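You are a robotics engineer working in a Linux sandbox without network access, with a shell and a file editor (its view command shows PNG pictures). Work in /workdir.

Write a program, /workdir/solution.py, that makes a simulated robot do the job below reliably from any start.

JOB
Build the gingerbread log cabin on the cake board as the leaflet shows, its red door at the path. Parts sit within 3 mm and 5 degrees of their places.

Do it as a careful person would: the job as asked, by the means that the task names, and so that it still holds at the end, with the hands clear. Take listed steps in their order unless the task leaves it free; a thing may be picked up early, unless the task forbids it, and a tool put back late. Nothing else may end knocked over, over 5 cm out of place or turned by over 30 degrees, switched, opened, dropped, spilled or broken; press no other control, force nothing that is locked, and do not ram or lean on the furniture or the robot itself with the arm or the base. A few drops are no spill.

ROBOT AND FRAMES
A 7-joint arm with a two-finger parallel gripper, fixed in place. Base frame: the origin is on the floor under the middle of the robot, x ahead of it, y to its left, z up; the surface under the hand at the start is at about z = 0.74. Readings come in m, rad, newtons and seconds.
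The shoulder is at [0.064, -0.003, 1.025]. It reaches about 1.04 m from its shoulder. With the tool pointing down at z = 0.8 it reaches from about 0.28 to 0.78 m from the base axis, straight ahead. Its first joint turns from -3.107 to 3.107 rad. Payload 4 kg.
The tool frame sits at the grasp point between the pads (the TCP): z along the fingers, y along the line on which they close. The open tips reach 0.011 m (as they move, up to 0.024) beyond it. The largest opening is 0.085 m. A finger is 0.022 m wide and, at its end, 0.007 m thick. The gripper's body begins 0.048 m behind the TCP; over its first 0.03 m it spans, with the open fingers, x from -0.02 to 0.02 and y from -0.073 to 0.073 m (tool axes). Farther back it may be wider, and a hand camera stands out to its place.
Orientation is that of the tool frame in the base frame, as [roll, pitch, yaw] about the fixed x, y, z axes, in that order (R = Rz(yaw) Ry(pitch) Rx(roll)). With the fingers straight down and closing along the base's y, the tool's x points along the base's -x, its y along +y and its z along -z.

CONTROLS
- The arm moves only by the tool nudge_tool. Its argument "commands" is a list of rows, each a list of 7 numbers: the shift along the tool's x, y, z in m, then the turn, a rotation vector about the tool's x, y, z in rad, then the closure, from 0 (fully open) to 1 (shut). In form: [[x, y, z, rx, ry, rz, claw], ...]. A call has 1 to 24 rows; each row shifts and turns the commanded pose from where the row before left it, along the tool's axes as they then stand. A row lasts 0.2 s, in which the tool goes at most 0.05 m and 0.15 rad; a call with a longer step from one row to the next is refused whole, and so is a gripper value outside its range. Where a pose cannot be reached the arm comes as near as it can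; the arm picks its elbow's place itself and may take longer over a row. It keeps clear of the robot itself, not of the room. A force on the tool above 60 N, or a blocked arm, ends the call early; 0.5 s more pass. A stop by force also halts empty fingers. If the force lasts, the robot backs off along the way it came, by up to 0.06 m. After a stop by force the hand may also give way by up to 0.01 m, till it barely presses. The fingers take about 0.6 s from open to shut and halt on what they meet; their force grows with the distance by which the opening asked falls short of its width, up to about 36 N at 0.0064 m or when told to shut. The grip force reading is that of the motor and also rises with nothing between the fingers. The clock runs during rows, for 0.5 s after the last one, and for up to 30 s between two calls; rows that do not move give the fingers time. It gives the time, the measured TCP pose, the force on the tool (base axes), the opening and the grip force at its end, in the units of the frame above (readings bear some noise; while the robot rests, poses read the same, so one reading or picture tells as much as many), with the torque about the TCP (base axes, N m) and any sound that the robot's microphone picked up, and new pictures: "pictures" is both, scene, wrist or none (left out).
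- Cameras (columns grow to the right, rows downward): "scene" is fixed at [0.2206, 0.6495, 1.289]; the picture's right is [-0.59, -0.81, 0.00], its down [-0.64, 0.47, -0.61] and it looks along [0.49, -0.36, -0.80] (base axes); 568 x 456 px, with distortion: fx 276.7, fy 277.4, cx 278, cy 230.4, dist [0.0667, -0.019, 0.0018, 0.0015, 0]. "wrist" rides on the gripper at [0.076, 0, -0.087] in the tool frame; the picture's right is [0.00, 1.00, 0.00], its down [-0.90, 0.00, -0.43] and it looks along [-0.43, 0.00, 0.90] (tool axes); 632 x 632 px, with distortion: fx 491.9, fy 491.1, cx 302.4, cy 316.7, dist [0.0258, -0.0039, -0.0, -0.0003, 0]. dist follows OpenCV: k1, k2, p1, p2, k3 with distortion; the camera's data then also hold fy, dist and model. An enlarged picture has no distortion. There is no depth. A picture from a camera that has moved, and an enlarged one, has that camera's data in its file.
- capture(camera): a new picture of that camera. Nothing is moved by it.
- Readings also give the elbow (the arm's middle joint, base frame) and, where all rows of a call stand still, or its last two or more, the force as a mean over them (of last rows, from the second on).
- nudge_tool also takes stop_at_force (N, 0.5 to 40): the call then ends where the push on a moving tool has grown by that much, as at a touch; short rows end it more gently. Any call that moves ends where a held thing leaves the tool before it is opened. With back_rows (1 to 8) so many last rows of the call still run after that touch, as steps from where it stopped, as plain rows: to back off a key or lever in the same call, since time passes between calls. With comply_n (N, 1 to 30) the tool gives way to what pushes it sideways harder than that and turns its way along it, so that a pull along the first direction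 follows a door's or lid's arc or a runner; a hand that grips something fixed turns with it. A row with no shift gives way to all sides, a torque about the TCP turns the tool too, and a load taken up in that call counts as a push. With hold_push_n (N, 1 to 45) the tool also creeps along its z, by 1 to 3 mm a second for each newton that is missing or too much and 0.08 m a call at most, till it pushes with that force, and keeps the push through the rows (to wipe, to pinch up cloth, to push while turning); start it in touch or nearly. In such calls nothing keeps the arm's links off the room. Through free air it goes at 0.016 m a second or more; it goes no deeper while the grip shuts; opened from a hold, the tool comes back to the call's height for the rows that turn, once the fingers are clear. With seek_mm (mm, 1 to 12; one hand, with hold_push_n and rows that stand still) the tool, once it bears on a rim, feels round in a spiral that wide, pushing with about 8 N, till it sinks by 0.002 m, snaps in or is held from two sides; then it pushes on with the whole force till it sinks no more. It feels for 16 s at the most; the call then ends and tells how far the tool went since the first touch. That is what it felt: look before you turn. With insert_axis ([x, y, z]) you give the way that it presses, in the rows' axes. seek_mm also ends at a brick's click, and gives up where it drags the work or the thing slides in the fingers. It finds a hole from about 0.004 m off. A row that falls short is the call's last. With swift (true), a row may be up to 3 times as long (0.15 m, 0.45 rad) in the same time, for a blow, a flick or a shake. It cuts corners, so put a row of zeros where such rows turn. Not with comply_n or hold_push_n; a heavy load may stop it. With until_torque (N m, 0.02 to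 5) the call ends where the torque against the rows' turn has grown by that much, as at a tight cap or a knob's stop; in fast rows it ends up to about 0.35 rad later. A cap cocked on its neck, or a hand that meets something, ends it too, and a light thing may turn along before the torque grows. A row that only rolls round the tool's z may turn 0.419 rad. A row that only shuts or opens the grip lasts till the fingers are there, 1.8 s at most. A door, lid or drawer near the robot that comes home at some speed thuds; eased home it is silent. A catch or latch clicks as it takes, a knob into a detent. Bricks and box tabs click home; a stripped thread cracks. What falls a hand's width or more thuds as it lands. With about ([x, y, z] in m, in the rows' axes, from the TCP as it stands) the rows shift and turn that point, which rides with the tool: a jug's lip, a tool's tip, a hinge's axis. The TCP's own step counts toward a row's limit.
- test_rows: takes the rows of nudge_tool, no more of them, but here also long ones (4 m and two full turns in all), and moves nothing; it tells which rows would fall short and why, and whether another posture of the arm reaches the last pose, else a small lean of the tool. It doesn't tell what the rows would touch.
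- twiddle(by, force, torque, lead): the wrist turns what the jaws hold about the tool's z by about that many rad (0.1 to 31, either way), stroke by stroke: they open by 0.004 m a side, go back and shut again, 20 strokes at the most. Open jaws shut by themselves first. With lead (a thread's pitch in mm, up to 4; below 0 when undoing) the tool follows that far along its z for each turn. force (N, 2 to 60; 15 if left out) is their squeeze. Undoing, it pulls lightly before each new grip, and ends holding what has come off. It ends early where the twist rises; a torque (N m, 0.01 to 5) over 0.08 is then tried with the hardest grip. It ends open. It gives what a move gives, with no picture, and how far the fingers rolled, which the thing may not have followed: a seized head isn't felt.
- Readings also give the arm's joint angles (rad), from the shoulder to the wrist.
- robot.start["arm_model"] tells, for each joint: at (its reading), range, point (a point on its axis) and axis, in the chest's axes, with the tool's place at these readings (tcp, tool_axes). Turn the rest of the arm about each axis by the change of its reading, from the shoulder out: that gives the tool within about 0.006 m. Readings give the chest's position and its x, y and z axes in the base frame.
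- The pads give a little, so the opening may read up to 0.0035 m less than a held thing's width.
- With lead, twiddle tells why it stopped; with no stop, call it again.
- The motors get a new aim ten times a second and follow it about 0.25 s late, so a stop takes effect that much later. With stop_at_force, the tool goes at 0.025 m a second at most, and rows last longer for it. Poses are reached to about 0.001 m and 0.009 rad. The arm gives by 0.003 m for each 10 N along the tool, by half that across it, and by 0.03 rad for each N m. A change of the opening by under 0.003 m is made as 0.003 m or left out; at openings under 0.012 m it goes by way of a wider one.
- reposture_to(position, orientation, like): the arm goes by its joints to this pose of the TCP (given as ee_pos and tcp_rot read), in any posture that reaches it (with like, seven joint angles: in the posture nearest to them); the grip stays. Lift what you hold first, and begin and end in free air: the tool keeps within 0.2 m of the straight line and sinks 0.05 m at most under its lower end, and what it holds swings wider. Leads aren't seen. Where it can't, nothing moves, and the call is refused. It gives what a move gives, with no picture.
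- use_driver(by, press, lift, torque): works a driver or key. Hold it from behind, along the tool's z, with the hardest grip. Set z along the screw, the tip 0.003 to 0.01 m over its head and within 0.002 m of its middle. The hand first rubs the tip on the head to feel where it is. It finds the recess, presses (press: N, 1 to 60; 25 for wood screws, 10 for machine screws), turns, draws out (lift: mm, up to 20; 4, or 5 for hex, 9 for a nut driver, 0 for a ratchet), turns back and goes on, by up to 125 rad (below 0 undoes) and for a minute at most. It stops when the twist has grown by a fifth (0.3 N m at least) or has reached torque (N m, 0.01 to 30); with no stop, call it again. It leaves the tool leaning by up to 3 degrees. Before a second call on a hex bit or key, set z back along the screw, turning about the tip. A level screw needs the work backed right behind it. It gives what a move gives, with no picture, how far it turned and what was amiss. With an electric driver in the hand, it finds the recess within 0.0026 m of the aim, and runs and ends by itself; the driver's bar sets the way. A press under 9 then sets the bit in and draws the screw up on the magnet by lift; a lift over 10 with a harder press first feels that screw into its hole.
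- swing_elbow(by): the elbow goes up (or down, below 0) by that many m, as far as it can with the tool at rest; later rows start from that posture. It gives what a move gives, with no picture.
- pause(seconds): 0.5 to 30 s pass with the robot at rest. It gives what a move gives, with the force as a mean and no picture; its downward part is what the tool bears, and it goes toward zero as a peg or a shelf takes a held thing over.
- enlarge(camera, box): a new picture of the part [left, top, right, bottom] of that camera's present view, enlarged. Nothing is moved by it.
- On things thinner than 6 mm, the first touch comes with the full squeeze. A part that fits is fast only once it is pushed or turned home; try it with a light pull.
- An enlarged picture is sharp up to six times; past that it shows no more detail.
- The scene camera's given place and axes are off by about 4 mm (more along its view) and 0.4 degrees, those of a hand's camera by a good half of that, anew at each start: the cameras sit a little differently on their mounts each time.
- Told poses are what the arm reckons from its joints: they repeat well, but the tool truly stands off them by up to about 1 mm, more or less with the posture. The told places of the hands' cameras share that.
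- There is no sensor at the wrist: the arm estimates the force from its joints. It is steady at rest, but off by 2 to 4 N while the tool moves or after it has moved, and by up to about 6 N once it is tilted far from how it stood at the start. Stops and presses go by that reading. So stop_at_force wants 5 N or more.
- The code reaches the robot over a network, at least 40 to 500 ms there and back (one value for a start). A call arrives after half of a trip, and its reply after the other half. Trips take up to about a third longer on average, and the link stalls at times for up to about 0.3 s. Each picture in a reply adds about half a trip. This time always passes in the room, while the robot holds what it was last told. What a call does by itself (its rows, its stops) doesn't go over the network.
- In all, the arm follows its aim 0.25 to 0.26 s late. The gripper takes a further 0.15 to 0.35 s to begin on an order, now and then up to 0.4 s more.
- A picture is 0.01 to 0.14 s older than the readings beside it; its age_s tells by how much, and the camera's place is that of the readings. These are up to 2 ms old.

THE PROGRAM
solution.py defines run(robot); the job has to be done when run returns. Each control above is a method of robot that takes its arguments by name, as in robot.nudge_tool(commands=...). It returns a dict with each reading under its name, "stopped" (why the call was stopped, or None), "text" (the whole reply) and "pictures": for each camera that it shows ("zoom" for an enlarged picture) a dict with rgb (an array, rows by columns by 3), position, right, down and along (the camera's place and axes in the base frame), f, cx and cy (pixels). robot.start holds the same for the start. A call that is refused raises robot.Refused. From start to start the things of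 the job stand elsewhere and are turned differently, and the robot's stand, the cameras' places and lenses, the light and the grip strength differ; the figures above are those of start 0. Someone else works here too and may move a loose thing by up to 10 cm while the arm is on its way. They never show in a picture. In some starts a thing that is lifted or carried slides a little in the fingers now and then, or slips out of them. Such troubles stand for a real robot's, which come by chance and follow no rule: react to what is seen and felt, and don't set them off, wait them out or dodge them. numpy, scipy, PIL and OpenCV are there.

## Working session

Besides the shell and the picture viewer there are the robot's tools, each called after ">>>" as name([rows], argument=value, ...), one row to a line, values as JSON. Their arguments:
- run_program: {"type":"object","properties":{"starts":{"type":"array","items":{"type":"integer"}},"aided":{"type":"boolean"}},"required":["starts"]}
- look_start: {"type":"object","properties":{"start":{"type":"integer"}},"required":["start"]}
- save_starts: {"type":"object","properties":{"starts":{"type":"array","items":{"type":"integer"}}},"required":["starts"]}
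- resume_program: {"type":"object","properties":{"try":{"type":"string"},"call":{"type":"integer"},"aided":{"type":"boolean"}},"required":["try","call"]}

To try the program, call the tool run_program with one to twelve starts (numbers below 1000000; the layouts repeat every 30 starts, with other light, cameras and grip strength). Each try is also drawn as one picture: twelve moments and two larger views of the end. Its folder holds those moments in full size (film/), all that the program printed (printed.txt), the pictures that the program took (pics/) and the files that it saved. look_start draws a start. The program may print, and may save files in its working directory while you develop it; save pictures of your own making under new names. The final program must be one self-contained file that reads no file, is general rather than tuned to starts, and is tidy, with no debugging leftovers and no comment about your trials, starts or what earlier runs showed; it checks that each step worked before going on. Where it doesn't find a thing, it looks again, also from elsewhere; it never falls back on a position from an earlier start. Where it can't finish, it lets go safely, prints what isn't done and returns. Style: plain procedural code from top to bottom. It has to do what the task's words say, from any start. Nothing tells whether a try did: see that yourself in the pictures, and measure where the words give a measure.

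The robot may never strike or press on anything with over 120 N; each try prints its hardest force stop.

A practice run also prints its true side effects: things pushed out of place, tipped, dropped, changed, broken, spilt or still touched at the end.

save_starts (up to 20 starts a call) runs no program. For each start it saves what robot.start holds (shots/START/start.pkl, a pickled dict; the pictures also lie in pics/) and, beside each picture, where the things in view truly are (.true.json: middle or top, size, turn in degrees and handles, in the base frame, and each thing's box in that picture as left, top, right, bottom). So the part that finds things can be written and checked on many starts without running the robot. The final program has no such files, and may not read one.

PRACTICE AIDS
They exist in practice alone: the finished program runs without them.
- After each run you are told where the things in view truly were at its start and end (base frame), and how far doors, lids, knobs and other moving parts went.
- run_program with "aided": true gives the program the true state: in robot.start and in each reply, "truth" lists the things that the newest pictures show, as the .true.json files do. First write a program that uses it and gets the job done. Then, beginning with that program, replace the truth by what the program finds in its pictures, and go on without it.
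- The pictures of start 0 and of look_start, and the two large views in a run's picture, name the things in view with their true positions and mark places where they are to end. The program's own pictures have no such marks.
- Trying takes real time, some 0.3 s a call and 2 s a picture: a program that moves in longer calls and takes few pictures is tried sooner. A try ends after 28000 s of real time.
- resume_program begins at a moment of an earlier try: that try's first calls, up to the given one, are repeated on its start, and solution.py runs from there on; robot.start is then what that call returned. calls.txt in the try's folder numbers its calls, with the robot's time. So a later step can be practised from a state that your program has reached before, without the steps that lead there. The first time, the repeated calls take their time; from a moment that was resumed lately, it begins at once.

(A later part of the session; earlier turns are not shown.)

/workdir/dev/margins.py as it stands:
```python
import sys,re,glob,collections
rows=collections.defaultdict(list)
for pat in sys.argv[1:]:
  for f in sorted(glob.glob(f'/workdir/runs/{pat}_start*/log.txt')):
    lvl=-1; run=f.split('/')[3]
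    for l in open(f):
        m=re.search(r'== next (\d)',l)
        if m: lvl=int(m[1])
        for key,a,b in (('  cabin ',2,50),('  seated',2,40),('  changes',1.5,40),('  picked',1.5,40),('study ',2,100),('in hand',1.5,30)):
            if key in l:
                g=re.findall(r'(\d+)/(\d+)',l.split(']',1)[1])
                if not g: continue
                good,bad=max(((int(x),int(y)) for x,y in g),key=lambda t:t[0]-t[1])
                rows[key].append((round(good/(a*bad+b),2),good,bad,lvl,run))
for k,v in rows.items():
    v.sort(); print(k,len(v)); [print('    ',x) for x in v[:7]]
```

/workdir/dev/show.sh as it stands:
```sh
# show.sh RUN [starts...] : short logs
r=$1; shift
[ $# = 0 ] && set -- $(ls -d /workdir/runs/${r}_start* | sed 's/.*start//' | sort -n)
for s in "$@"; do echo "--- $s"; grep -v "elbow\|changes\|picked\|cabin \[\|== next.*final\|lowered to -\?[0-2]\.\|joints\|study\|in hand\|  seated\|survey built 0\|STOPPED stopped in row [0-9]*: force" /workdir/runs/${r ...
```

>>> run_program(starts=[90,91,92,93,94,95,96,97,98,99,100,101], aided=true)

```text
start 90: the program ran to its end; ended at 336 s after 106 calls; force stops 0; side effects: none; picture: runs/030_start90/film.png
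truly, at the start (base frame, m): cake board middle [0.574, 0.313, 0.764], turned -55.0 degrees; door log middle [0.384, 0.454, 0.754], turned -41.0 degrees; long log middle [0.642, 0.079, 0.754], turned 119.0 degrees; short log middle [0.35, 0.587, 0.754], turned -12.0 degrees; window log middle [0.326, 0.429, 0.754], turned -45.0 degrees; short log middle [0.829, 0.049, 0.754], turned 64.0 degrees; window log middle [0.459, 0.502, 0.754], turned 161.0 degrees; cabin roof middle [0.745, 0.169, 0.784], turned 37.0 degrees
truly, at the end (base frame, m): cake board middle [0.574, 0.313, 0.764], turned -55.0 degrees; door log middle [0.544, 0.292, 0.766], turned 125.0 degrees; long log middle [0.603, 0.335, 0.766], turned -55.0 degrees; short log middle [0.545, 0.354, 0.78], turned -145.0 degrees; window log middle [0.545, 0.292, 0.794], turned 125.0 degrees; short log middle [0.602, 0.272, 0.78], turned 35.0 degrees; window log middle [0.602, 0.333, 0.794], turned -55.0 degrees; cabin roof middle [0.574, 0.312, 0.838], turned -55.0 degrees; cabin leaflet middle [0.712, 0.43, 0.888], turned -45.0 degrees
The cabin is built.

start 91: the program ran to its end; ended at 323 s after 109 calls; force stops 0; side effects: none; picture: runs/030_start91/film.png
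truly, at the start (base frame, m): cake board middle [0.529, 0.349, 0.764], turned -50.0 degrees; door log middle [0.343, 0.534, 0.754], turned -47.0 degrees; long log middle [0.645, 0.083, 0.754], turned 138.0 degrees; short log middle [0.203, 0.566, 0.754], turned 6.0 degrees; window log middle [0.295, 0.47, 0.754], turned -20.0 degrees; short log middle [0.785, 0.001, 0.754], turned -10.0 degrees; window log middle [0.38, 0.625, 0.754], turned 87.0 degrees; cabin roof middle [0.72, 0.176, 0.784], turned -22.0 degrees
truly, at the end (base frame, m): cake board middle [0.529, 0.349, 0.764], turned -50.0 degrees; door log middle [0.501, 0.325, 0.766], turned 130.0 degrees; long log middle [0.556, 0.372, 0.766], turned -50.0 degrees; short log middle [0.496, 0.387, 0.78], turned 40.0 degrees; window log middle [0.556, 0.371, 0.794], turned 130.0 degrees; window log middle [0.501, 0.326, 0.794], turned -50.0 degrees; cabin roof middle [0.528, 0.349, 0.838], turned 130.0 degrees; cabin leaflet middle [0.68, 0.466, 0.888], turned -45.0 degrees
The cabin is built.

start 92: the program ran to its end; ended at 372 s after 120 calls; force stops 0; side effects: none; picture: runs/030_start92/film.png
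truly, at the start (base frame, m): cake board middle [0.563, 0.239, 0.764], turned -52.0 degrees; door log middle [0.452, 0.406, 0.754], turned -168.0 degrees; long log middle [0.659, 0.037, 0.754], turned -33.0 degrees; short log middle [0.307, 0.594, 0.754], turned 1.0 degrees; window log middle [0.284, 0.425, 0.754], turned -56.0 degrees; short log middle [0.771, -0.098, 0.754], turned 165.0 degrees; window log middle [0.416, 0.565, 0.754], turned -116.0 degrees; cabin roof middle [0.837, 0.027, 0.784], turned 137.0 degrees
truly, at the end (base frame, m): cake board middle [0.563, 0.239, 0.764], turned -52.0 degrees; door log middle [0.534, 0.217, 0.766], turned 128.0 degrees; long log middle [0.591, 0.261, 0.766], turned 128.0 degrees; short log middle [0.532, 0.279, 0.78], turned 38.0 degrees; window log middle [0.535, 0.218, 0.794], turned 128.0 degrees; window log middle [0.59, 0.261, 0.794], turned 128.0 degrees; cabin roof middle [0.562, 0.239, 0.838], turned 128.0 degrees; cabin leaflet middle [0.677, 0.398, 0.888], turned -45.0 degrees
Looking again: the roof part is not between the fingers.
The cabin is built.

start 93: the program ran to its end; ended at 338 s after 118 calls; force stops 0; side effects: none; picture: runs/030_start93/film.png
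truly, at the start (base frame, m): cake board middle [0.703, 0.282, 0.764], turned -44.0 degrees; door log middle [0.383, 0.458, 0.754], turned -122.0 degrees; long log middle [0.749, 0.022, 0.754], turned 121.0 degrees; short log middle [0.491, 0.552, 0.754], turned -163.0 degrees; window log middle [0.483, 0.386, 0.754], turned -23.0 degrees; short log middle [0.963, 0.142, 0.754], turned -9.0 degrees; window log middle [0.567, 0.445, 0.754], turned -48.0 degrees; cabin roof middle [0.842, 0.09, 0.784], turned 139.0 degrees
truly, at the end (base frame, m): cake board middle [0.703, 0.282, 0.764], turned -44.0 degrees; door log middle [0.679, 0.256, 0.766], turned 136.0 degrees; long log middle [0.729, 0.308, 0.766], turned 136.0 degrees; short log middle [0.669, 0.317, 0.78], turned -134.0 degrees; window log middle [0.729, 0.307, 0.794], turned -44.0 degrees; window log middle [0.68, 0.256, 0.794], turned 136.0 degrees; cabin roof middle [0.704, 0.282, 0.838], turned 136.0 degrees; cabin leaflet middle [0.825, 0.397, 0.888], turned -45.0 degrees
The cabin is built.

start 94: the program ran to its end; ended at 443 s after 141 calls; force stops 0; side effects: none; picture: runs/030_start94/film.png
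truly, at the start (base frame, m): cake board middle [0.563, 0.218, 0.764], turned -40.0 degrees; door log middle [0.379, 0.39, 0.754], turned -56.0 degrees; long log middle [0.693, 0.039, 0.754], turned 132.0 degrees; short log middle [0.316, 0.541, 0.754], turned -133.0 degrees; window log middle [0.341, 0.332, 0.754], turned -30.0 degrees; short log middle [0.913, 0.025, 0.754], turned 54.0 degrees; window log middle [0.436, 0.435, 0.754], turned 114.0 degrees; cabin roof middle [0.81, 0.084, 0.784], turned -38.0 degrees; cabin leaflet middle [0.649, 0.396, 0.888], turned -43.0 degrees
truly, at the end (base frame, m): cake board middle [0.563, 0.218, 0.764], turned -40.0 degrees; door log middle [0.539, 0.191, 0.766], turned 140.0 degrees; short log middle [0.524, 0.25, 0.78], turned -130.0 degrees; short log middle [0.6, 0.185, 0.78], turned 50.0 degrees; window log middle [0.54, 0.19, 0.794], turned -40.0 degrees; cabin roof middle [0.563, 0.217, 0.838], turned -40.0 degrees; cabin leaflet middle [0.649, 0.396, 0.888], turned -43.0 degrees
Looking again: things round the plain part are not where they were.
The cabin is built.

start 95: the program ran to its end; ended at 297 s after 107 calls; force stops 0; side effects: none; picture: runs/030_start95/film.png
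truly, at the start (base frame, m): cake board middle [0.501, 0.299, 0.764], turned -40.0 degrees; door log middle [0.316, 0.417, 0.754], turned -24.0 degrees; long log middle [0.524, 0.093, 0.754], turned -35.0 degrees; short log middle [0.334, 0.56, 0.754], turned -143.0 degrees; window log middle [0.198, 0.432, 0.754], turned 140.0 degrees; short log middle [0.766, -0.003, 0.754], turned 112.0 degrees; window log middle [0.458, 0.608, 0.754], turned 105.0 degrees; cabin roof middle [0.675, 0.139, 0.784], turned 21.0 degrees; cabin leaflet middle [0.683, 0.384, 0.888], turned -47.0 degrees
truly, at the end (base frame, m): cake board middle [0.501, 0.299, 0.764], turned -40.0 degrees; door log middle [0.478, 0.271, 0.766], turned 140.0 degrees; long log middle [0.523, 0.326, 0.766], turned 140.0 degrees; short log middle [0.462, 0.331, 0.78], turned -130.0 degrees; window log middle [0.524, 0.325, 0.794], turned -40.0 degrees; window log middle [0.478, 0.271, 0.794], turned -40.0 degrees; cabin roof middle [0.501, 0.298, 0.838], turned -40.0 degrees; cabin leaflet middle [0.683, 0.384, 0.888], turned -47.0 degrees
The cabin is built.

start 96: the program ran to its end; ended at 300 s after 109 calls; force stops 0; side effects: none; picture: runs/030_start96/film.png
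truly, at the start (base frame, m): cake board middle [0.531, 0.214, 0.764], turned -41.0 degrees; door log middle [0.337, 0.333, 0.754], turned -50.0 degrees; long log middle [0.634, 0.011, 0.754], turned 148.0 degrees; short log middle [0.203, 0.504, 0.754], turned -103.0 degrees; window log middle [0.266, 0.35, 0.754], turned -48.0 degrees; short log middle [0.837, -0.028, 0.754], turned 10.0 degrees; window log middle [0.338, 0.396, 0.754], turned -38.0 degrees; cabin roof middle [0.723, 0.078, 0.784], turned -46.0 degrees; cabin leaflet middle [0.631, 0.373, 0.888], turned -44.0 degrees
truly, at the end (base frame, m): cake board middle [0.531, 0.214, 0.764], turned -41.0 degrees; door log middle [0.508, 0.187, 0.766], turned 140.0 degrees; long log middle [0.555, 0.241, 0.766], turned -40.0 degrees; short log middle [0.494, 0.246, 0.78], turned -131.0 degrees; window log middle [0.509, 0.187, 0.794], turned 139.0 degrees; window log middle [0.554, 0.241, 0.794], turned 139.0 degrees; cabin roof middle [0.532, 0.214, 0.838], turned -41.0 degrees; cabin leaflet middle [0.631, 0.373, 0.888], turned -44.0 degrees
The cabin is built.

start 97: the program ran to its end; ended at 327 s after 117 calls; force stops 0; side effects: none; picture: runs/030_start97/film.png
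truly, at the start (base frame, m): cake board middle [0.651, 0.23, 0.764], turned 151.0 degrees; door log middle [0.459, 0.427, 0.754], turned -54.0 degrees; long log middle [0.772, -0.005, 0.754], turned -44.0 degrees; short log middle [0.399, 0.59, 0.754], turned 105.0 degrees; window log middle [0.384, 0.381, 0.754], turned -46.0 degrees; short log middle [0.883, -0.078, 0.754], turned -96.0 degrees; window log middle [0.534, 0.553, 0.754], turned 29.0 degrees; cabin roof middle [0.934, 0.086, 0.784], turned 141.0 degrees
truly, at the end (base frame, m): cake board middle [0.651, 0.23, 0.764], turned 151.0 degrees; long log middle [0.634, 0.199, 0.766], turned -29.0 degrees; short log middle [0.695, 0.207, 0.78], turned 61.0 degrees; window log middle [0.635, 0.199, 0.794], turned 152.0 degrees; short log middle [0.607, 0.255, 0.78], turned -119.0 degrees; cabin roof middle [0.652, 0.231, 0.838], turned 152.0 degrees; cabin leaflet middle [0.748, 0.394, 0.888], turned -45.0 degrees
Looking again: the roof part is not between the fingers.
The cabin is built.

start 98: the program ran to its end; ended at 298 s after 106 calls; force stops 0; side effects: none; picture: runs/030_start98/film.png
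truly, at the start (base frame, m): cake board middle [0.63, 0.203, 0.764], turned -47.0 degrees; door log middle [0.447, 0.362, 0.754], turned 116.0 degrees; long log middle [0.717, -0.005, 0.754], turned -63.0 degrees; short log middle [0.338, 0.458, 0.754], turned 87.0 degrees; window log middle [0.39, 0.281, 0.754], turned -11.0 degrees; short log middle [0.839, -0.091, 0.754], turned 139.0 degrees; window log middle [0.525, 0.524, 0.754], turned 162.0 degrees; cabin roof middle [0.939, 0.005, 0.784], turned 106.0 degrees; cabin leaflet middle [0.748, 0.324, 0.888], turned -45.0 degrees
truly, at the end (base frame, m): cake board middle [0.63, 0.203, 0.764], turned -47.0 degrees; door log middle [0.604, 0.178, 0.766], turned -46.0 degrees; long log middle [0.656, 0.228, 0.766], turned 134.0 degrees; short log middle [0.595, 0.239, 0.78], turned 44.0 degrees; window log middle [0.655, 0.227, 0.794], turned 134.0 degrees; window log middle [0.604, 0.177, 0.794], turned 134.0 degrees; cabin roof middle [0.629, 0.202, 0.838], turned 134.0 degrees; cabin leaflet middle [0.748, 0.324, 0.888], turned -45.0 degrees
The cabin is built.

start 99: the program ran to its end; ended at 277 s after 97 calls; force stops 0; side effects: none; picture: runs/030_start99/film.png
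truly, at the start (base frame, m): cake board middle [0.525, 0.281, 0.764], turned -132.0 degrees; door log middle [0.344, 0.456, 0.754], turned -50.0 degrees; long log middle [0.588, 0.082, 0.754], turned -38.0 degrees; short log middle [0.33, 0.625, 0.754], turned -136.0 degrees; window log middle [0.305, 0.392, 0.754], turned 144.0 degrees; short log middle [0.756, -0.052, 0.754], turned -150.0 degrees; window log middle [0.462, 0.564, 0.754], turned -153.0 degrees; cabin roof middle [0.743, 0.089, 0.784], turned -133.0 degrees
truly, at the end (base frame, m): cake board middle [0.525, 0.281, 0.764], turned -132.0 degrees; door log middle [0.498, 0.305, 0.766], turned -132.0 degrees; long log middle [0.552, 0.257, 0.766], turned 48.0 degrees; short log middle [0.558, 0.318, 0.78], turned 138.0 degrees; short log middle [0.492, 0.244, 0.78], turned 138.0 degrees; window log middle [0.498, 0.304, 0.794], turned -132.0 degrees; cabin roof middle [0.524, 0.28, 0.838], turned -132.0 degrees; cabin leaflet middle [0.677, 0.394, 0.888], turned -45.0 degrees
The cabin is built.

start 100: the program ran to its end; ended at 303 s after 105 calls; force stops 0; side effects: none; picture: runs/030_start100/film.png
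truly, at the start (base frame, m): cake board middle [0.582, 0.325, 0.764], turned -44.0 degrees; door log middle [0.389, 0.442, 0.754], turned -40.0 degrees; long log middle [0.652, 0.112, 0.754], turned 135.0 degrees; short log middle [0.308, 0.552, 0.754], turned 51.0 degrees; window log middle [0.315, 0.414, 0.754], turned -30.0 degrees; short log middle [0.787, -0.019, 0.754], turned 52.0 degrees; window log middle [0.454, 0.54, 0.754], turned -52.0 degrees; cabin roof middle [0.767, 0.137, 0.784], turned -49.0 degrees
truly, at the end (base frame, m): cake board middle [0.582, 0.325, 0.764], turned -44.0 degrees; short log middle [0.546, 0.36, 0.78], turned 46.0 degrees; window log middle [0.606, 0.351, 0.794], turned 136.0 degrees; window log middle [0.557, 0.3, 0.794], turned 136.0 degrees; cabin roof middle [0.581, 0.326, 0.838], turned 136.0 degrees; cabin leaflet middle [0.724, 0.42, 0.888], turned -46.0 degrees
The cabin is built.

start 101: the program ran to its end; ended at 325 s after 115 calls; force stops 0; side effects: none; picture: runs/030_start101/film.png
truly, at the start (base frame, m): cake board middle [0.489, 0.221, 0.764], turned -62.0 degrees; door log middle [0.32, 0.386, 0.754], turned 130.0 degrees; long log middle [0.636, -0.079, 0.754], turned 148.0 degrees; short log middle [0.287, 0.524, 0.754], turned 72.0 degrees; window log middle [0.26, 0.345, 0.754], turned 118.0 degrees; short log middle [0.889, 0.0, 0.754], turned 21.0 degrees; window log middle [0.374, 0.445, 0.754], turned -82.0 degrees; cabin roof middle [0.683, 0.033, 0.784], turned -39.0 degrees; cabin leaflet middle [0.626, 0.367, 0.888], turned -45.0 degrees
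truly, at the end (base frame, m): cake board middle [0.489, 0.221, 0.764], turned -62.0 degrees; door log middle [0.457, 0.204, 0.766], turned -62.0 degrees; long log middle [0.521, 0.238, 0.766], turned -62.0 degrees; short log middle [0.466, 0.265, 0.78], turned 28.0 degrees; window log middle [0.458, 0.204, 0.794], turned -62.0 degrees; short log middle [0.513, 0.177, 0.78], turned -152.0 degrees; window log middle [0.52, 0.238, 0.794], turned 118.0 degrees; cabin roof middle [0.489, 0.221, 0.838], turned -62.0 degrees; cabin leaflet middle [0.626, 0.367, 0.888], turned -45.0 degrees
The cabin is built.
```

```bash
cd /workdir && W=200 N=12 sh dev/show.sh 030 | head -120
```

```text
--- 90
[106/p38  218s] end
--- 91
[109/p40  216s] end
--- 92
[ 92/p37  194s] RAISED in pick : the roof part is not between the fingers
[105/p45  216s] survey built 6 roof [797.3  71.8] 136
[120/p49  237s] end
--- 93
[ 99/p38  191s]   lowered to 5.1 off [0.5 0.7]
[100/p38  194s]   lowered to 3.4 off [1.1 1.3]
[104/p39  202s]   lowered to 6.5 off [ 0.7 -0.2]
[105/p39  207s]   lowered to 3.6 off [ 1.3 -0.3]
[109/p40  216s]   lowered to 7.3 off [0.1 0.6]
[110/p40  219s]   lowered to 3.7 off [0.5 1.3]
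[118/p42  231s] end
--- 94
[ 21/p11   48s] RAISED in pick : things round the plain part are not where they were
[ 75/p34  165s] == next 3 short MOVE cost 6.1 pitch 55 skew [ 0. -0.  0.] open 20
[124/p47  240s]   lowered to 3.4 off [ 0.3 -0.7]
[141/p52  264s] end
--- 95
[107/p40  214s] end
--- 96
[100/p37  194s]   lowered to 8.1 off [-0.  -0.1]
[101/p37  197s]   lowered to 5.6 off [ 0.8 -0. ]
[109/p39  208s] end
--- 97
[ 89/p36  171s] RAISED in pick : the roof part is not between the fingers
[103/p44  196s] survey built 6 roof [933.8  85.4] 141
[112/p47  215s]   lowered to 6.0 off [ 0.7 -0.2]
[117/p48  222s] end
--- 98
[106/p39  206s] end
--- 99
[ 97/p38  194s] end
--- 100
[105/p38  202s] end
--- 101
[ 31/p15   78s]   UNSEATED [-0.3  0.2  2.9]mm [-0.1  2.9  0.2]deg 345/0 1
[ 97/p38  194s]   UNSEATED [ 0.9 -0.5  2.6]mm [ 0.2 -2.7  0.1]deg 285/3 1
[115/p45  217s] end
```

```bash
cd /workdir && python3 dev/final.py runs/030_* ; python3 dev/margins.py 030; wc dev/main.py
```

```text
030_start100 levels [-0.4 -0.3] [0. 0.] [-0.7  0. ] [-1.4  0. ] max 1.4
030_start101 levels [0. 0.] [0.2 0.4] [0. 0.] [0. 0.] max 0.8
030_start90 levels [-0.7 -0.1] [-0.3 -0.4] [ 0.1 -0.7] [ 0.8 -0.6] max 1.6
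030_start91 levels [ 0.1 -0.7] [ 0.1 -0.7] [ 0.1 -0.7] [-0.6 -0.8] max 1.3
030_start92 levels [-0.3 -0.4] [-0.7 -0.1] [-0.7 -0.1] [-0.6 -0.8] max 1.4
030_start93 levels [0.7 0.7] [1.1 1. ] [1.4 0.7] [0.7 0.7] max 2.0
030_start94 levels [-0.4 -0.3] [-0.4 -1. ] [ 0.3 -1.1] [ 0.6 -0.8] max 1.9
030_start95 levels [-0.1 -0.7] [-0.4 -1. ] [ 0.6 -0.8] [ 0.6 -0.8] max 1.6
030_start96 levels [0.4 0.3] [0.4 0.3] [0.4 0.3] [0.8 0.7] max 1.6
030_start97 levels [-0.2 -0.7] [ 0.5 -0.9] [-0.4 -1.4] [-0.4 -1.4] max 1.6
030_start98 levels [ 0. -0.] [ 0. -0.] [ 0.4 -1. ] [ 0.  -1.4] max 1.5
030_start99 levels [0. 0.] [0. 0.] [ 0.7 -0. ] [ 1.4 -0.1] max 1.4
study  15
     (3.23, 1629, 202, 6, '030_start97')
     (7.55, 1420, 44, -1, '030_start96')
     (7.82, 1376, 38, -1, '030_start93')
     (7.84, 1426, 41, 0, '030_start94')
     (9.72, 1438, 24, -1, '030_start94')
     (10.61, 1401, 16, -1, '030_start92')
     (11.96, 1435, 10, 6, '030_start92')
  changes 88
     (2.38, 145, 14, 6, '030_start97')
     (2.38, 149, 15, 6, '030_start97')
     (2.56, 164, 16, 6, '030_start98')
     (4.49, 200, 3, 6, '030_start94')
     (4.77, 198, 1, 6, '030_start90')
     (4.77, 198, 1, 6, '030_start93')
     (4.92, 204, 1, 6, '030_start92')
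  picked 85
     (2.03, 133, 17, 6, '030_start97')
     (4.5, 180, 0, 6, '030_start93')
     (4.63, 192, 1, 6, '030_start101')
     (4.8, 199, 1, 6, '030_start100')
     (4.85, 194, 0, 6, '030_start91')
     (4.87, 202, 1, 6, '030_start94')
     (4.95, 198, 0, 6, '030_start90')
in hand 88
     (0.2, 27, 69, 6, '030_start97')
     (2.03, 61, 0, 3, '030_start101')
     (3.06, 101, 2, 6, '030_start93')
     (3.06, 101, 2, 6, '030_start93')
     (3.19, 115, 4, 6, '030_start100')
     (3.4, 107, 1, 6, '030_start93')
     (3.42, 123, 4, 6, '030_start90')
  cabin  88
     (2.08, 104, 0, 6, '030_start97')
     (2.48, 159, 7, 6, '030_start98')
     (2.8, 168, 5, 6, '030_start93')
     (2.87, 172, 5, 6, '030_start93')
     (3.31, 179, 2, 6, '030_start93')
     (3.39, 645, 70, 3, '030_start98')
     (3.63, 189, 1, 6, '030_start93')
  seated 84
     (1.34, 78, 9, 6, '030_start97')
     (2.22, 160, 16, 6, '030_start94')
     (2.8, 168, 10, 6, '030_start95')
     (2.96, 142, 4, 6, '030_start98')
     (3.65, 146, 0, 3, '030_start101')
     (3.67, 176, 4, 6, '030_start100')
     (4.07, 171, 1, 6, '030_start90')
 1399  9373 70470 dev/main.py
```

```bash
cd /workdir && sed -n 1,480p dev/main.py
```

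```text
"""Builds the gingerbread log cabin on the cake board, by the wrist camera and by touch.

The hand looks over the table and fits the outlines of the board and the parts to what it sees. It then takes the
parts in the leaflet's order, lowers each into its notches and looks whether it sits. A step that fails raises
RuntimeError; the hand then puts down what it holds, looks over the table again and goes on from there.

Poses are 4 x 4 matrices in the base frame. A shape is a list of convex solids, each an array of corners.
"""
import collections
import functools
import itertools
import types

import cv2
import numpy as np
from numpy.linalg import inv, norm
from scipy.spatial import ConvexHull
from scipy.spatial.transform import Rotation

MM = 0.001
DEG = np.pi / 180
UP = np.array([0.0, 0.0, 1.0])


# ---------------------------------------------------------------- geometry

def frame(xyz=(0, 0, 0), turn=(0, 0, 0)):
    """The pose with this position and rotation vector."""
    pose = np.eye(4)
    pose[:3, :3] = cv2.Rodrigues(np.array(turn, float))[0]
    pose[:3, 3] = xyz
    return pose


def level(x, y, z, yaw):
    """The upright pose with this position and heading."""
    return frame((x, y, z), (0, 0, yaw))


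def turn_of(pose):
    return Rotation.from_matrix(pose[:3, :3]).as_rotvec()


def yaw_of(pose):
    return np.arctan2(pose[1, 0], pose[0, 0])


def wrapped(angle):
    return (angle + np.pi) % (2 * np.pi) - np.pi


def heading(angle):
    return np.array([np.cos(angle), np.sin(angle), 0.0])


def moved(pose, points):
    """Points given in a pose's own frame, in the frame that the pose is given in."""
    return np.asarray(points) @ pose[:3, :3].T + pose[:3, 3]


def placed(pose, shape):
    return [moved(pose, solid) for solid in shape]


def box(xs, ys, zs):
    """Corners of a box whose limits are given in mm."""
    return MM * np.array(list(itertools.product(xs, ys, zs)), float)


def prism(xs, section):
    """Corners of a (y, z) section drawn out along x, all given in mm."""
    return MM * np.array([(x, y, z) for x in xs for y, z in section], float)


def rod(x, y, radius, zs):
    """Corners of an upright round rod given in mm."""
    return MM * np.array([(x + radius * np.cos(a), y + radius * np.sin(a), z)
                          for a in np.arange(8) * np.pi / 4 for z in zs])


# ---------------------------------------------------------------- the things and the hand

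def timber(x0, x1, z0, z1, cut0=0.0, cut1=0.0):
    """A length of log with bevelled edges, its corners cut at either end; all in mm."""
    bevel, corners = 0.5, []
    for x, cut, inward in ((x0, cut0, 1), (x1, cut1, -1)):
        for (z, up), side in itertools.product(((z0, 1), (z1, -1)), (-1, 1)):
            for y, dz in ((6.5 - bevel, 0), (6.5, bevel)):
                corners.append((x + inward * cut, side * y, z + up * dz))
                corners.append((x + inward * dz, side * y, z + up * max(cut, dz)))
    return MM * np.unique(corners, axis=0)


def notched_log(half, low=-14):
    """A log along x, notched above and below near both ends."""
    inner, outer = half - 29.3, half - 14.7
    return [timber(-inner, inner, low, 14, 1.5, 1.5), timber(outer, half, low, 14, 1.5, 2),
            timber(-half, -outer, low, 14, 2, 1.5), timber(1 - half, half - 1, max(low, -7), 7)]


def roof_shape():
    """Two slabs, two gables and the chimney, from the middle of the underside, with x along the ridge."""
    slabs = [prism((-72, 72), [(0, 60), (62.6 * s, 20.3), (60 * s, 16), (0, 54)]) for s in (-1, 1)]
    gables = [prism((x - 6.5, x + 6.5), [(-58, 1), (58, 1), (58, 17), (0, 54), (-58, 17)]) for x in (-50, 50)]
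    return slabs + gables + [box((-11, 11), (-11, 11), (53, 84))]


# BROWN is each kind of part's gingerbread, whose outline is sought in pictures; BULK is the room that it takes.
# A "long" log is one that is not yet known to be the plain, the door or a window log.
LONG_LOG, SHORT_LOG = notched_log(72), notched_log(58)
BROWN = {"plain": LONG_LOG, "door": LONG_LOG, "window": LONG_LOG, "long": LONG_LOG, "short": SHORT_LOG,
         "roof": roof_shape()}
CHIMNEY_CAP = box((-12, 12), (-12, 12), (84, 89))
EAVES_ICING = [box((x - 6.5, x + 6.5), (58 * s, 67 * s), (19, 23)) for x in np.linspace(-58, 58, 6) for s in (-1, 1)]
BULK = {kind: [box((-72, 72), (-6.5, 6.5), (-14, 14))] for kind in ("plain", "door", "window", "long")}
BULK["short"] = [box((-58, 58), (-6.5, 6.5), (-14, 14))]
BULK["roof"] = [prism((-72, 72), [(-63, 16), (-63, 21), (0, 61), (63, 21), (63, 16)]),
                box((-57, 57), (-58, 58), (0, 17)), box((-12, 12), (-12, 12), (53, 89))]

# The board's frame is on its icing, with the path toward -y.
BOARD_THICKNESS = 0.012
BOARD = box((-110, 110), (-85, 85), (-12, 0))
SILLS = [solid for x in (-0.05, 0.05) for solid in placed(level(x, 0, 0, np.pi / 2), notched_log(58, 0))]
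SWEETS = box((-5, 5), (-79, -47), (0, 3))
CABIN_FLOOR = box((-43, 43), (-29, 29), (0,))
TREE = np.vstack([rod(89, -64, 13, (0, 12)), rod(89, -64, 2, (36,))])
PLAN = [("plain", level(0, 0.036, 0.014, 0)), ("door", level(0, -0.036, 0.014, 0)),
        ("short", level(-0.05, 0, 0.028, np.pi / 2)), ("short", level(0.05, 0, 0.028, np.pi / 2)),
        ("window", level(0, 0.036, 0.042, 0)), ("window", level(0, -0.036, 0.042, 0)),
        ("roof", level(0, 0, 0.042, 0))]

# The leaflet's frame is at the middle of its lower front edge, with y toward its back.
LEAFLET = prism((-210, 210), [(0, 0), (115, 0), (80, 296), (60, 296)])


def fingertip(opening):
    """How far the fingertips reach beyond the TCP."""
    return np.sqrt(0.057 ** 2 - (opening / 2 - 0.0055) ** 2) - 0.033


def fingers(opening):
    """The two fingers and their linkages in the tool frame."""
    y, z = opening / 2 / MM, fingertip(opening) / MM
    finger = [(y, z), (y + 7.5, z), (y + 15, z - 20), (y + 15, z - 40), (y, z - 40)]
    linkage = [(y, z - 39), (y + 32, z - 42), (73, -70), (73, -100), (y, -100)]
    return [prism(xs, [(side * a, b) for a, b in section])
            for xs, section in (((-11, 11), finger), ((-20, 20), linkage)) for side in (-1, 1)]


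WRIST = [box((-20, 20), (-40, 40), (-48, -78)), rod(0, 0, 46, (-78, -170)),
         rod(0, 0, 50, (-170, -260)), rod(0, 0, 50, (-260, -350)),
         box((58, 102), (-17, 17), (-118, -76)), box((35, 88), (-48, 48), (-178, -132)),
         box((-57, -30), (-18, 18), (-137, -83))]


# ---------------------------------------------------------------- the arm

SHOULDER = np.array([0.06, 0.0, 1.025])
UPPER_ARM, FOREARM, WRIST_TO_TCP = 0.4208, 0.3144, 0.3095
FULL_STRETCH = 0.727
FULL_OPENING = 0.0853
DOWNWARD = np.diag([1.0, -1.0, -1.0, 1.0])


def posture(pose):
    """Joint angles of the elbow-up posture for a tool pose, and the distance from shoulder to wrist."""
    wrist = pose[:3, 3] - WRIST_TO_TCP * pose[:3, 2] - SHOULDER
    stretch = norm(wrist)
    d = np.clip(stretch, 0.2, UPPER_ARM + FOREARM - 1e-4)
    base = np.arctan2(wrist[1], wrist[0])
    elbow = np.pi - np.arccos((UPPER_ARM ** 2 + FOREARM ** 2 - d ** 2) / (2 * UPPER_ARM * FOREARM))
    shoulder = np.arccos(wrist[2] / stretch) - np.arccos((UPPER_ARM ** 2 + d ** 2 - FOREARM ** 2) / (2 * UPPER_ARM * d))
    m = (inv(frame(turn=(0, 0, base)) @ frame(turn=(0, shoulder + elbow, 0))) @ pose)[:3, :3]
    hand = [-np.arctan2(m[1, 2], m[0, 2]), np.arccos(np.clip(m[2, 2], -1, 1)), np.arctan2(m[2, 1], m[2, 0])]
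    return np.array([base, shoulder, 0, elbow, *hand]), stretch


def strain(pose):
    """How near a pose takes the arm to its limits: 0 when at ease, over 1 when out of reach."""
    joints, stretch = posture(pose)
    return max(0, (stretch - FULL_STRETCH + 0.04) / 0.04, (0.40 - stretch) / 0.1, (abs(joints[4]) - 1.4) / 0.6,
               (0.55 - joints[5]) / 0.3, (joints[5] - 1.75) / 0.23, (abs(joints[6]) - 2.1) / 0.7)


def drawn_in(pose, by=0.0):
    """The pose shifted toward the robot by so much, or by as much more as brings it within reach."""
    wrist = pose[:3, 3] - WRIST_TO_TCP * pose[:3, 2] - SHOULDER
    radius = norm(wrist[:2])
    limit = np.sqrt(max((FULL_STRETCH - 0.002) ** 2 - wrist[2] ** 2, 0.01))
    return frame(-max(by, radius - limit) * np.array([*wrist[:2], 0]) / radius) @ pose


def glide(start, goal, step=0.03, swivel=True):
    """One pose per row from start to goal. The hand spins the way round that its last joint allows.

    With swivel its lean spins along with it, which keeps a held part level; without, the wrist takes the shorter way.
    """
    ends = []
    for pose in (start, goal):
        q = Rotation.from_matrix((pose @ DOWNWARD)[:3, :3]).as_quat()
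        bearing = posture(pose)[0][0]
        spin = bearing + wrapped(2 * np.arctan2(q[2], q[3]) - bearing)
        unspin = level(0, 0, 0, -spin)
        lean = unspin @ pose @ DOWNWARD if swivel else pose @ DOWNWARD @ unspin
        ends.append(np.array([*pose[:3, 3], spin, *turn_of(lean)]))
    change = ends[1] - ends[0]
    count = int(np.ceil(max(norm(change[:3]) / step, (abs(change[3]) + norm(change[4:])) / 0.13, 1e-6)))
    return [(level(*p[:4]) @ frame(turn=p[4:]) if swivel else frame(p[:3], p[4:]) @ level(0, 0, 0, p[3])) @ DOWNWARD
            for p in np.linspace(*ends, count + 1)[1:]]


def tool_pose(reading):
    return frame(reading["ee_pos"], Rotation.from_euler("xyz", reading["tcp_rot"]).as_rotvec())


def follow(job, poses, picture=False, **options):
    """Runs the tool through the poses, one per row. Returns why it stopped early, or None."""
    poses = list(poses) + [poses[-1]] * (2 if picture else 0)
    claw = float(np.clip(1 - job.opening / FULL_OPENING, 0, 1))
    for first in range(0, len(poses), 24):
        batch = poses[first:first + 24]
        steps = [inv(a) @ b for a, b in zip([job.aim] + batch, batch)]
        rows = [[float(v) for v in (*s[:3, 3], *turn_of(s), claw)] for s in steps]
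        wanted = "wrist" if picture and first + 24 >= len(poses) else "none"
        job.reading = job.robot.nudge_tool(commands=rows, pictures=wanted, **options)
        job.tool = tool_pose(job.reading)
        # The commanded pose cannot be read back: it is tracked, and in free air drawn gently toward the measured one.
        miss = np.eye(4) if "stop_at_force" in options else inv(batch[-1]) @ job.tool
        if job.reading["stopped"] or norm(miss[:3, 3]) > 0.008 or norm(turn_of(miss)) > 0.05:
            job.aim = job.tool
            return job.reading["stopped"] or "the arm fell short"
        job.aim = batch[-1] @ frame(0.3 * miss[:3, 3], 0.3 * turn_of(miss))
    return None


def reposture(job, goal):
    """Goes to a pose high above the table: by the joints, ending elbow-up with the wrist unwound, or else straight."""
    try:
        job.reading = job.robot.reposture_to(position=goal[:3, 3].tolist(), like=posture(goal)[0].tolist(),
                                             orientation=Rotation.from_matrix(goal[:3, :3]).as_euler("xyz").tolist())
        job.aim = job.tool = tool_pose(job.reading)
    except job.robot.Refused:
        follow(job, glide(job.aim, goal))


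def raise_elbow(job):
    """The arm picks its elbow's place itself; this brings it back up before the joints wind to their ends."""
    joints = job.reading["joint angles"]
    if abs(joints[2]) > 0.5 and joints[1] > 0.3:
        job.reading = job.robot.swing_elbow(by=0.2)
        job.tool = tool_pose(job.reading)


CAMERA = frame((0.076, 0, -0.087), (0, -25.4 * DEG, 0)) @ frame(turn=(0, 0, np.pi / 2))


def viewpoint(target, eye, spin):
    """The tool pose that has the camera at eye, the target clear above the fingers, and this heading."""
    ray = (target - eye) / norm(target - eye)
    axis = np.cross(-UP, ray)
    lean = frame(turn=axis * np.arccos(np.clip(-ray[2], -1, 1)) / max(norm(axis), 1e-9))
    pose = lean @ frame(turn=(0, 0, spin)) @ frame(turn=(0, -21 * DEG, 0)) @ DOWNWARD
    pose[:3, 3] = eye - pose[:3, :3] @ CAMERA[:3, 3]
    return pose


# ---------------------------------------------------------------- reading pictures

# Colours are measured as logarithms of ratios, which do not change with the brightness.
BROWN_LEVEL, GREEN_LEVEL, PALE_GREEN_LEVEL = 0.25, 0.08, 0.05
EDGE_BLEED = 0.25  # pixels by which a bright ground eats into a darker edge
NEAREST = 0.015


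def project(view, points, camera=None):
    """The pixel positions of points in a view."""
    p = moved(inv(view["camera"] if camera is None else camera), points)
    return p[..., :2] / np.maximum(p[..., 2:], NEAREST) * view["focal"] + view["centre"]


def sample(image, pixels, outside=0):
    """Values of an image at a 2-D array of pixel positions."""
    method = cv2.INTER_NEAREST if image.dtype == np.uint8 else cv2.INTER_LINEAR
    return cv2.remap(image, pixels.astype(np.float32), None, method, borderValue=outside)


def silhouette(view, solids, grow=0):
    """The pixels that the solids cover, as far as they lie before the camera."""
    mask = np.zeros(view["red"].shape, np.uint8)
    for solid in solids:
        depth = (solid - view["camera"][:3, 3]) @ view["camera"][:3, 2] - NEAREST
        cuts = [(solid[a] * depth[b] - solid[b] * depth[a]) / (depth[b] - depth[a])
                for a, b in itertools.product(np.flatnonzero(depth <= 0), np.flatnonzero(depth > 0))]
        if depth.max() > 0:
            corners = np.round(8 * project(view, [*solid[depth > 0], *cuts])).astype(np.int32)
            cv2.fillConvexPoly(mask, cv2.convexHull(corners), 1, shift=3)
    return cv2.dilate(mask, np.ones((2 * grow + 1,) * 2, np.uint8))


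def told_mount(reading):
    """The wrist camera's pose in the tool frame, as a reading tells it."""
    picture = reading["pictures"]["wrist"]
    axes = Rotation.from_matrix(np.column_stack([picture["right"], picture["down"], picture["along"]]))
    return inv(tool_pose(reading)) @ frame(picture["position"], axes.as_rotvec())


def read_view(job):
    """The newest wrist picture without its distortion, with its colour measures and its camera."""
    picture = job.reading["pictures"]["wrist"]
    focal = np.array([picture["f"], picture.get("fy", picture["f"])])
    lens = np.array([[focal[0], 0, picture["cx"]], [0, focal[1], picture["cy"]], [0, 0, 1]])
    rgb = cv2.undistort(np.ascontiguousarray(picture["rgb"]), lens, np.array(picture.get("dist", [0] * 5), float))
    rgb = rgb.astype(np.float32)
    r, g, b = np.log(cv2.GaussianBlur(rgb, (0, 0), 0.8) + 3).transpose(2, 0, 1)
    view = {"rgb": rgb, "red": r - g, "green": g - (r + b) / 2, "focal": focal, "centre": lens[:2, 2], "tool": job.tool}
    place_view(job, view)
    hidden = silhouette(view, placed(job.tool, fingers(job.reading["grip_width"])), 7 if job.calibrated else 22)
    hidden[:8] = hidden[-8:] = hidden[:, :8] = hidden[:, -8:] = 1
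    view["hidden"] = hidden
    return view


def place_view(job, view):
    """Sets a view's camera as it is now known, and tells the gingerbread and its windows from the brown floor."""
    view["camera"] = view["tool"] @ job.mount
    beyond = 1 - silhouette(view, [job.table]) if job.calibrated else np.zeros(view["red"].shape, np.uint8)
    view["floor"] = beyond & (view["red"] > BROWN_LEVEL / 2)
    view["baked"] = (1 - beyond) & ((view["red"] > BROWN_LEVEL) | (view["red"] > 0) & (view["green"] > 0.25))


def outline(view, solids, blocked):
    """Points along the visible outline of some solids, with their pixels and outward directions."""
    points, normals = [], []
    for solid in solids:
        pixels = project(view, solid)
        ring = cv2.convexHull(pixels.astype(np.float32), returnPoints=False)[:, 0]
        sides = pixels[np.roll(ring, -1)] - pixels[ring]
        lengths = norm(sides, axis=1) + 1e-9
        ends = np.cumsum(lengths)
        marks = np.arange(0, ends[-1], max(3, ends[-1] / 400))
        k = np.searchsorted(ends, marks)
        share = ((ends[k] - marks) / lengths[k])[:, None]
        points.append(share * solid[ring[k]] + (1 - share) * solid[np.roll(ring, -1)[k]])
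        normals.append(sides[k, ::-1] * (1, -1) / lengths[k, None])
    points, normals = np.vstack(points), np.vstack(normals)
    pixels = project(view, points)
    line = pixels[:, None] + normals[:, None] * np.array([-4, 0, 2, 4, 6])[:, None]
    covered = sample(blocked | view["floor"] | silhouette(view, solids), line[:, 2:], 1).any(1)
    covered |= sample(view["hidden"], line, 1).any(1)
    return points[~covered], pixels[~covered], normals[~covered]


def find_edges(view, pixels, normals, reach):
    """How far along each normal the gingerbread ends, within so many pixels, and whether it does."""
    steps = np.arange(-reach - 2, reach + 5)
    brown = sample(view["red"], pixels[:, None] + normals[:, None] * steps[:, None]) > BROWN_LEVEL
    window = np.lib.stride_tricks.sliding_window_view(brown, 6, 1)
    ends = window[..., :2].all(2) & ~window[..., 2:].any(2)
    at = steps[:ends.shape[1]] + 1.5
    offset, found = at[np.argmin(np.abs(at) + 1000 * ~ends, axis=1)], ends.any(1)
    fine = np.arange(-3, 3.1, 0.5)
    for _ in range(2):
        colour = sample(view["rgb"], pixels[:, None] + normals[:, None] * (offset[:, None] + fine)[..., None])
        colour -= colour[:, -2:].mean(1, keepdims=True)
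        inside = colour[:, :2].mean(1)
        share = np.einsum("ntc,nc->nt", colour, inside) / (np.sum(inside ** 2, 1)[:, None] + 1)
        offset = offset + np.clip(0.5 * np.clip(share, 0, 1)[:, 2:-2].sum(1) - 2.25, -1.5, 1.5)
    return offset + EDGE_BLEED, found


def match(view, solids, blocked, reach):
    """The outline's points, the edges found for them within reach (m), and the pixels to a metre there."""
    points, pixels, normals = outline(view, solids, blocked)
    if len(points) == 0:
        return points, pixels, normals, np.zeros(0), np.zeros(0, bool), 1.0
    scale = view["focal"][0] / np.median(norm(points - view["camera"][:3, 3], axis=1))
    offset, found = find_edges(view, pixels, normals, int(reach * scale) + 2)
    return points, pixels + normals * offset[:, None], normals, offset, found, scale


def agreement(views, solids, others, tolerance=0.0008):
    """How many points of the solids' outline lie on an edge in the views, and how many do not."""
    good = bad = 0
    for view in views:
        _, _, _, offset, found, scale = match(view, solids, silhouette(view, others), tolerance)
        hits = np.sum(found & (np.abs(offset) < 0.8 + tolerance * scale))
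        good, bad = good + hits, bad + len(found) - hits
    return good, bad


def fit(views, shape, pose, spread, others, reach, mount_spread=0.0):
    """Shifts and turns a shape until its outline lies on the gingerbread's edges in the views.

    spread is how far the pose may be off along and about its own axes, and reach how far the edges may be.
    Returns the pose and, where mount_spread leaves it free, the correction of the camera on its mount.
    """
    sigma = np.concatenate([spread, mount_spread * np.array([1, 1, 1, 2, 2, 2])])
    free = np.flatnonzero(sigma)
    blocked = [silhouette(view, others) for view in views]
    x = np.zeros(12)

    def state(x):
        d = x * sigma
        return pose @ frame(d[:3], d[3:6]), frame(d[6:9], d[9:])

    def misses(x, found):
        guess, mount = state(x)
        return np.concatenate([
            np.sum((project(view, moved(guess, points), view["camera"] @ mount) - edges) * normals, 1)
            for view, (points, edges, normals, _) in zip(views, found)])

    for within in np.geomspace(reach, min(reach, 0.0008), 3 + int(reach / 0.004)):
        guess, mount = state(x)
        found = []
        for view, mask in zip(views, blocked):
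            view = {**view, "camera": view["camera"] @ mount}
            points, edges, normals, _, ok, scale = match(view, placed(guess, shape), mask, within)
            found.append((moved(inv(guess), points[ok]), edges[ok], normals[ok], np.full(ok.sum(), scale)))
        softness = 0.4 + 0.3 * within * np.concatenate([f[3] for f in found])
        for _ in range(3):
            miss = misses(x, found)
            slope = np.stack([(misses(x + 1e-3 * np.eye(12)[k], found) - miss) / 1e-3 for k in free], 1)
            weight = 1 / (1 + (miss / softness) ** 2) / (1 + softness) ** 2
            x[free] -= np.linalg.solve(slope.T @ (slope * weight[:, None]) + np.eye(len(free)),
                                       slope.T @ (weight * miss) + x[free])
    return state(x)


# ---------------------------------------------------------------- charting the table

CELL = 0.003
CHART_ORIGIN = np.array([-0.2, -0.6])
CHART = CHART_ORIGIN + CELL * np.stack(np.meshgrid(np.arange(512), np.arange(540)), -1)
# How far a pose may be off along and about its axes, for a thing that rests on the table and for one that may not.
ON_TABLE = np.array([0.02, 0.02, 0, 0, 0, 0.2])
ANY_WAY = np.array([0.005, 0.005, 0.005, 0.3, 0.1, 0.1])


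def cells(points):
    """Where points lie on the chart."""
    return (np.asarray(points)[..., :2] - CHART_ORIGIN) / CELL


def footprint(solid, grow=0.0):
    """The cells of the chart that lie under a solid, or within so much of it."""
    mask = np.zeros(CHART.shape[:2], np.uint8)
    cv2.fillConvexPoly(mask, cv2.convexHull(np.round(cells(solid)).astype(np.int32)), 1)
    size = 2 * int(round(grow / CELL)) + 1
    return cv2.dilate(mask, cv2.getStructuringElement(cv2.MORPH_ELLIPSE, (size, size))) > 0


def layers(views, height, blockers=()):
    """For each view and cell at this height: whether it is seen, how green it is and whether it is brown."""
    points = np.dstack([CHART, np.full(CHART.shape[:2], height)])
    seen, green, brown = [], [], []
    for view in views:
        pixels = project(view, points)
        seen.append(sample(view["hidden"] | silhouette(view, blockers, 4), pixels, 1) == 0)
        green.append(seen[-1] * sample(cv2.blur(view["green"], (3, 3)) * (view["red"] < 0.08), pixels))
        brown.append(seen[-1] & (sample(view["baked"], pixels) > 0))
    return np.array(seen), np.array(green), np.array(brown)


def brown_chart(job, views, height, blockers):
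    """Gingerbread on the table at this height, each cell from the view most nearly above it; 0.5 is unseen."""
    seen, _, brown = layers(views, height, blockers)
    distance = np.array([norm(CHART - view["camera"][:2, 3], axis=2) for view in views]) + 10 * ~seen
    chart = np.take_along_axis(brown, distance.argmin(0)[None], 0)[0].astype(np.float32)
    chart = cv2.morphologyEx(chart, cv2.MORPH_CLOSE, np.ones((3, 3)))
    chart[~seen.any(0)] = 0.5
    return chart * footprint(job.table) * ~footprint(moved(job.leaflet, LEAFLET))


def best_place(chart, patches, yaws):
    """Where a pattern of weighted rectangles (x0, x1, y0, y1 in mm, weight) scores best: score, x, y, yaw."""
    size = int(max(np.hypot(max(map(abs, p[:2])), max(map(abs, p[2:4]))) for p in patches) * MM / CELL) + 1
    grid = np.stack(np.meshgrid(*[np.arange(-size, size + 1) * CELL / MM] * 2), -1)
    best = (-np.inf, 0, 0, 0)
    for yaw in yaws:
        x, y = grid @ heading(yaw)[:2], grid @ heading(yaw + np.pi / 2)[:2]
```

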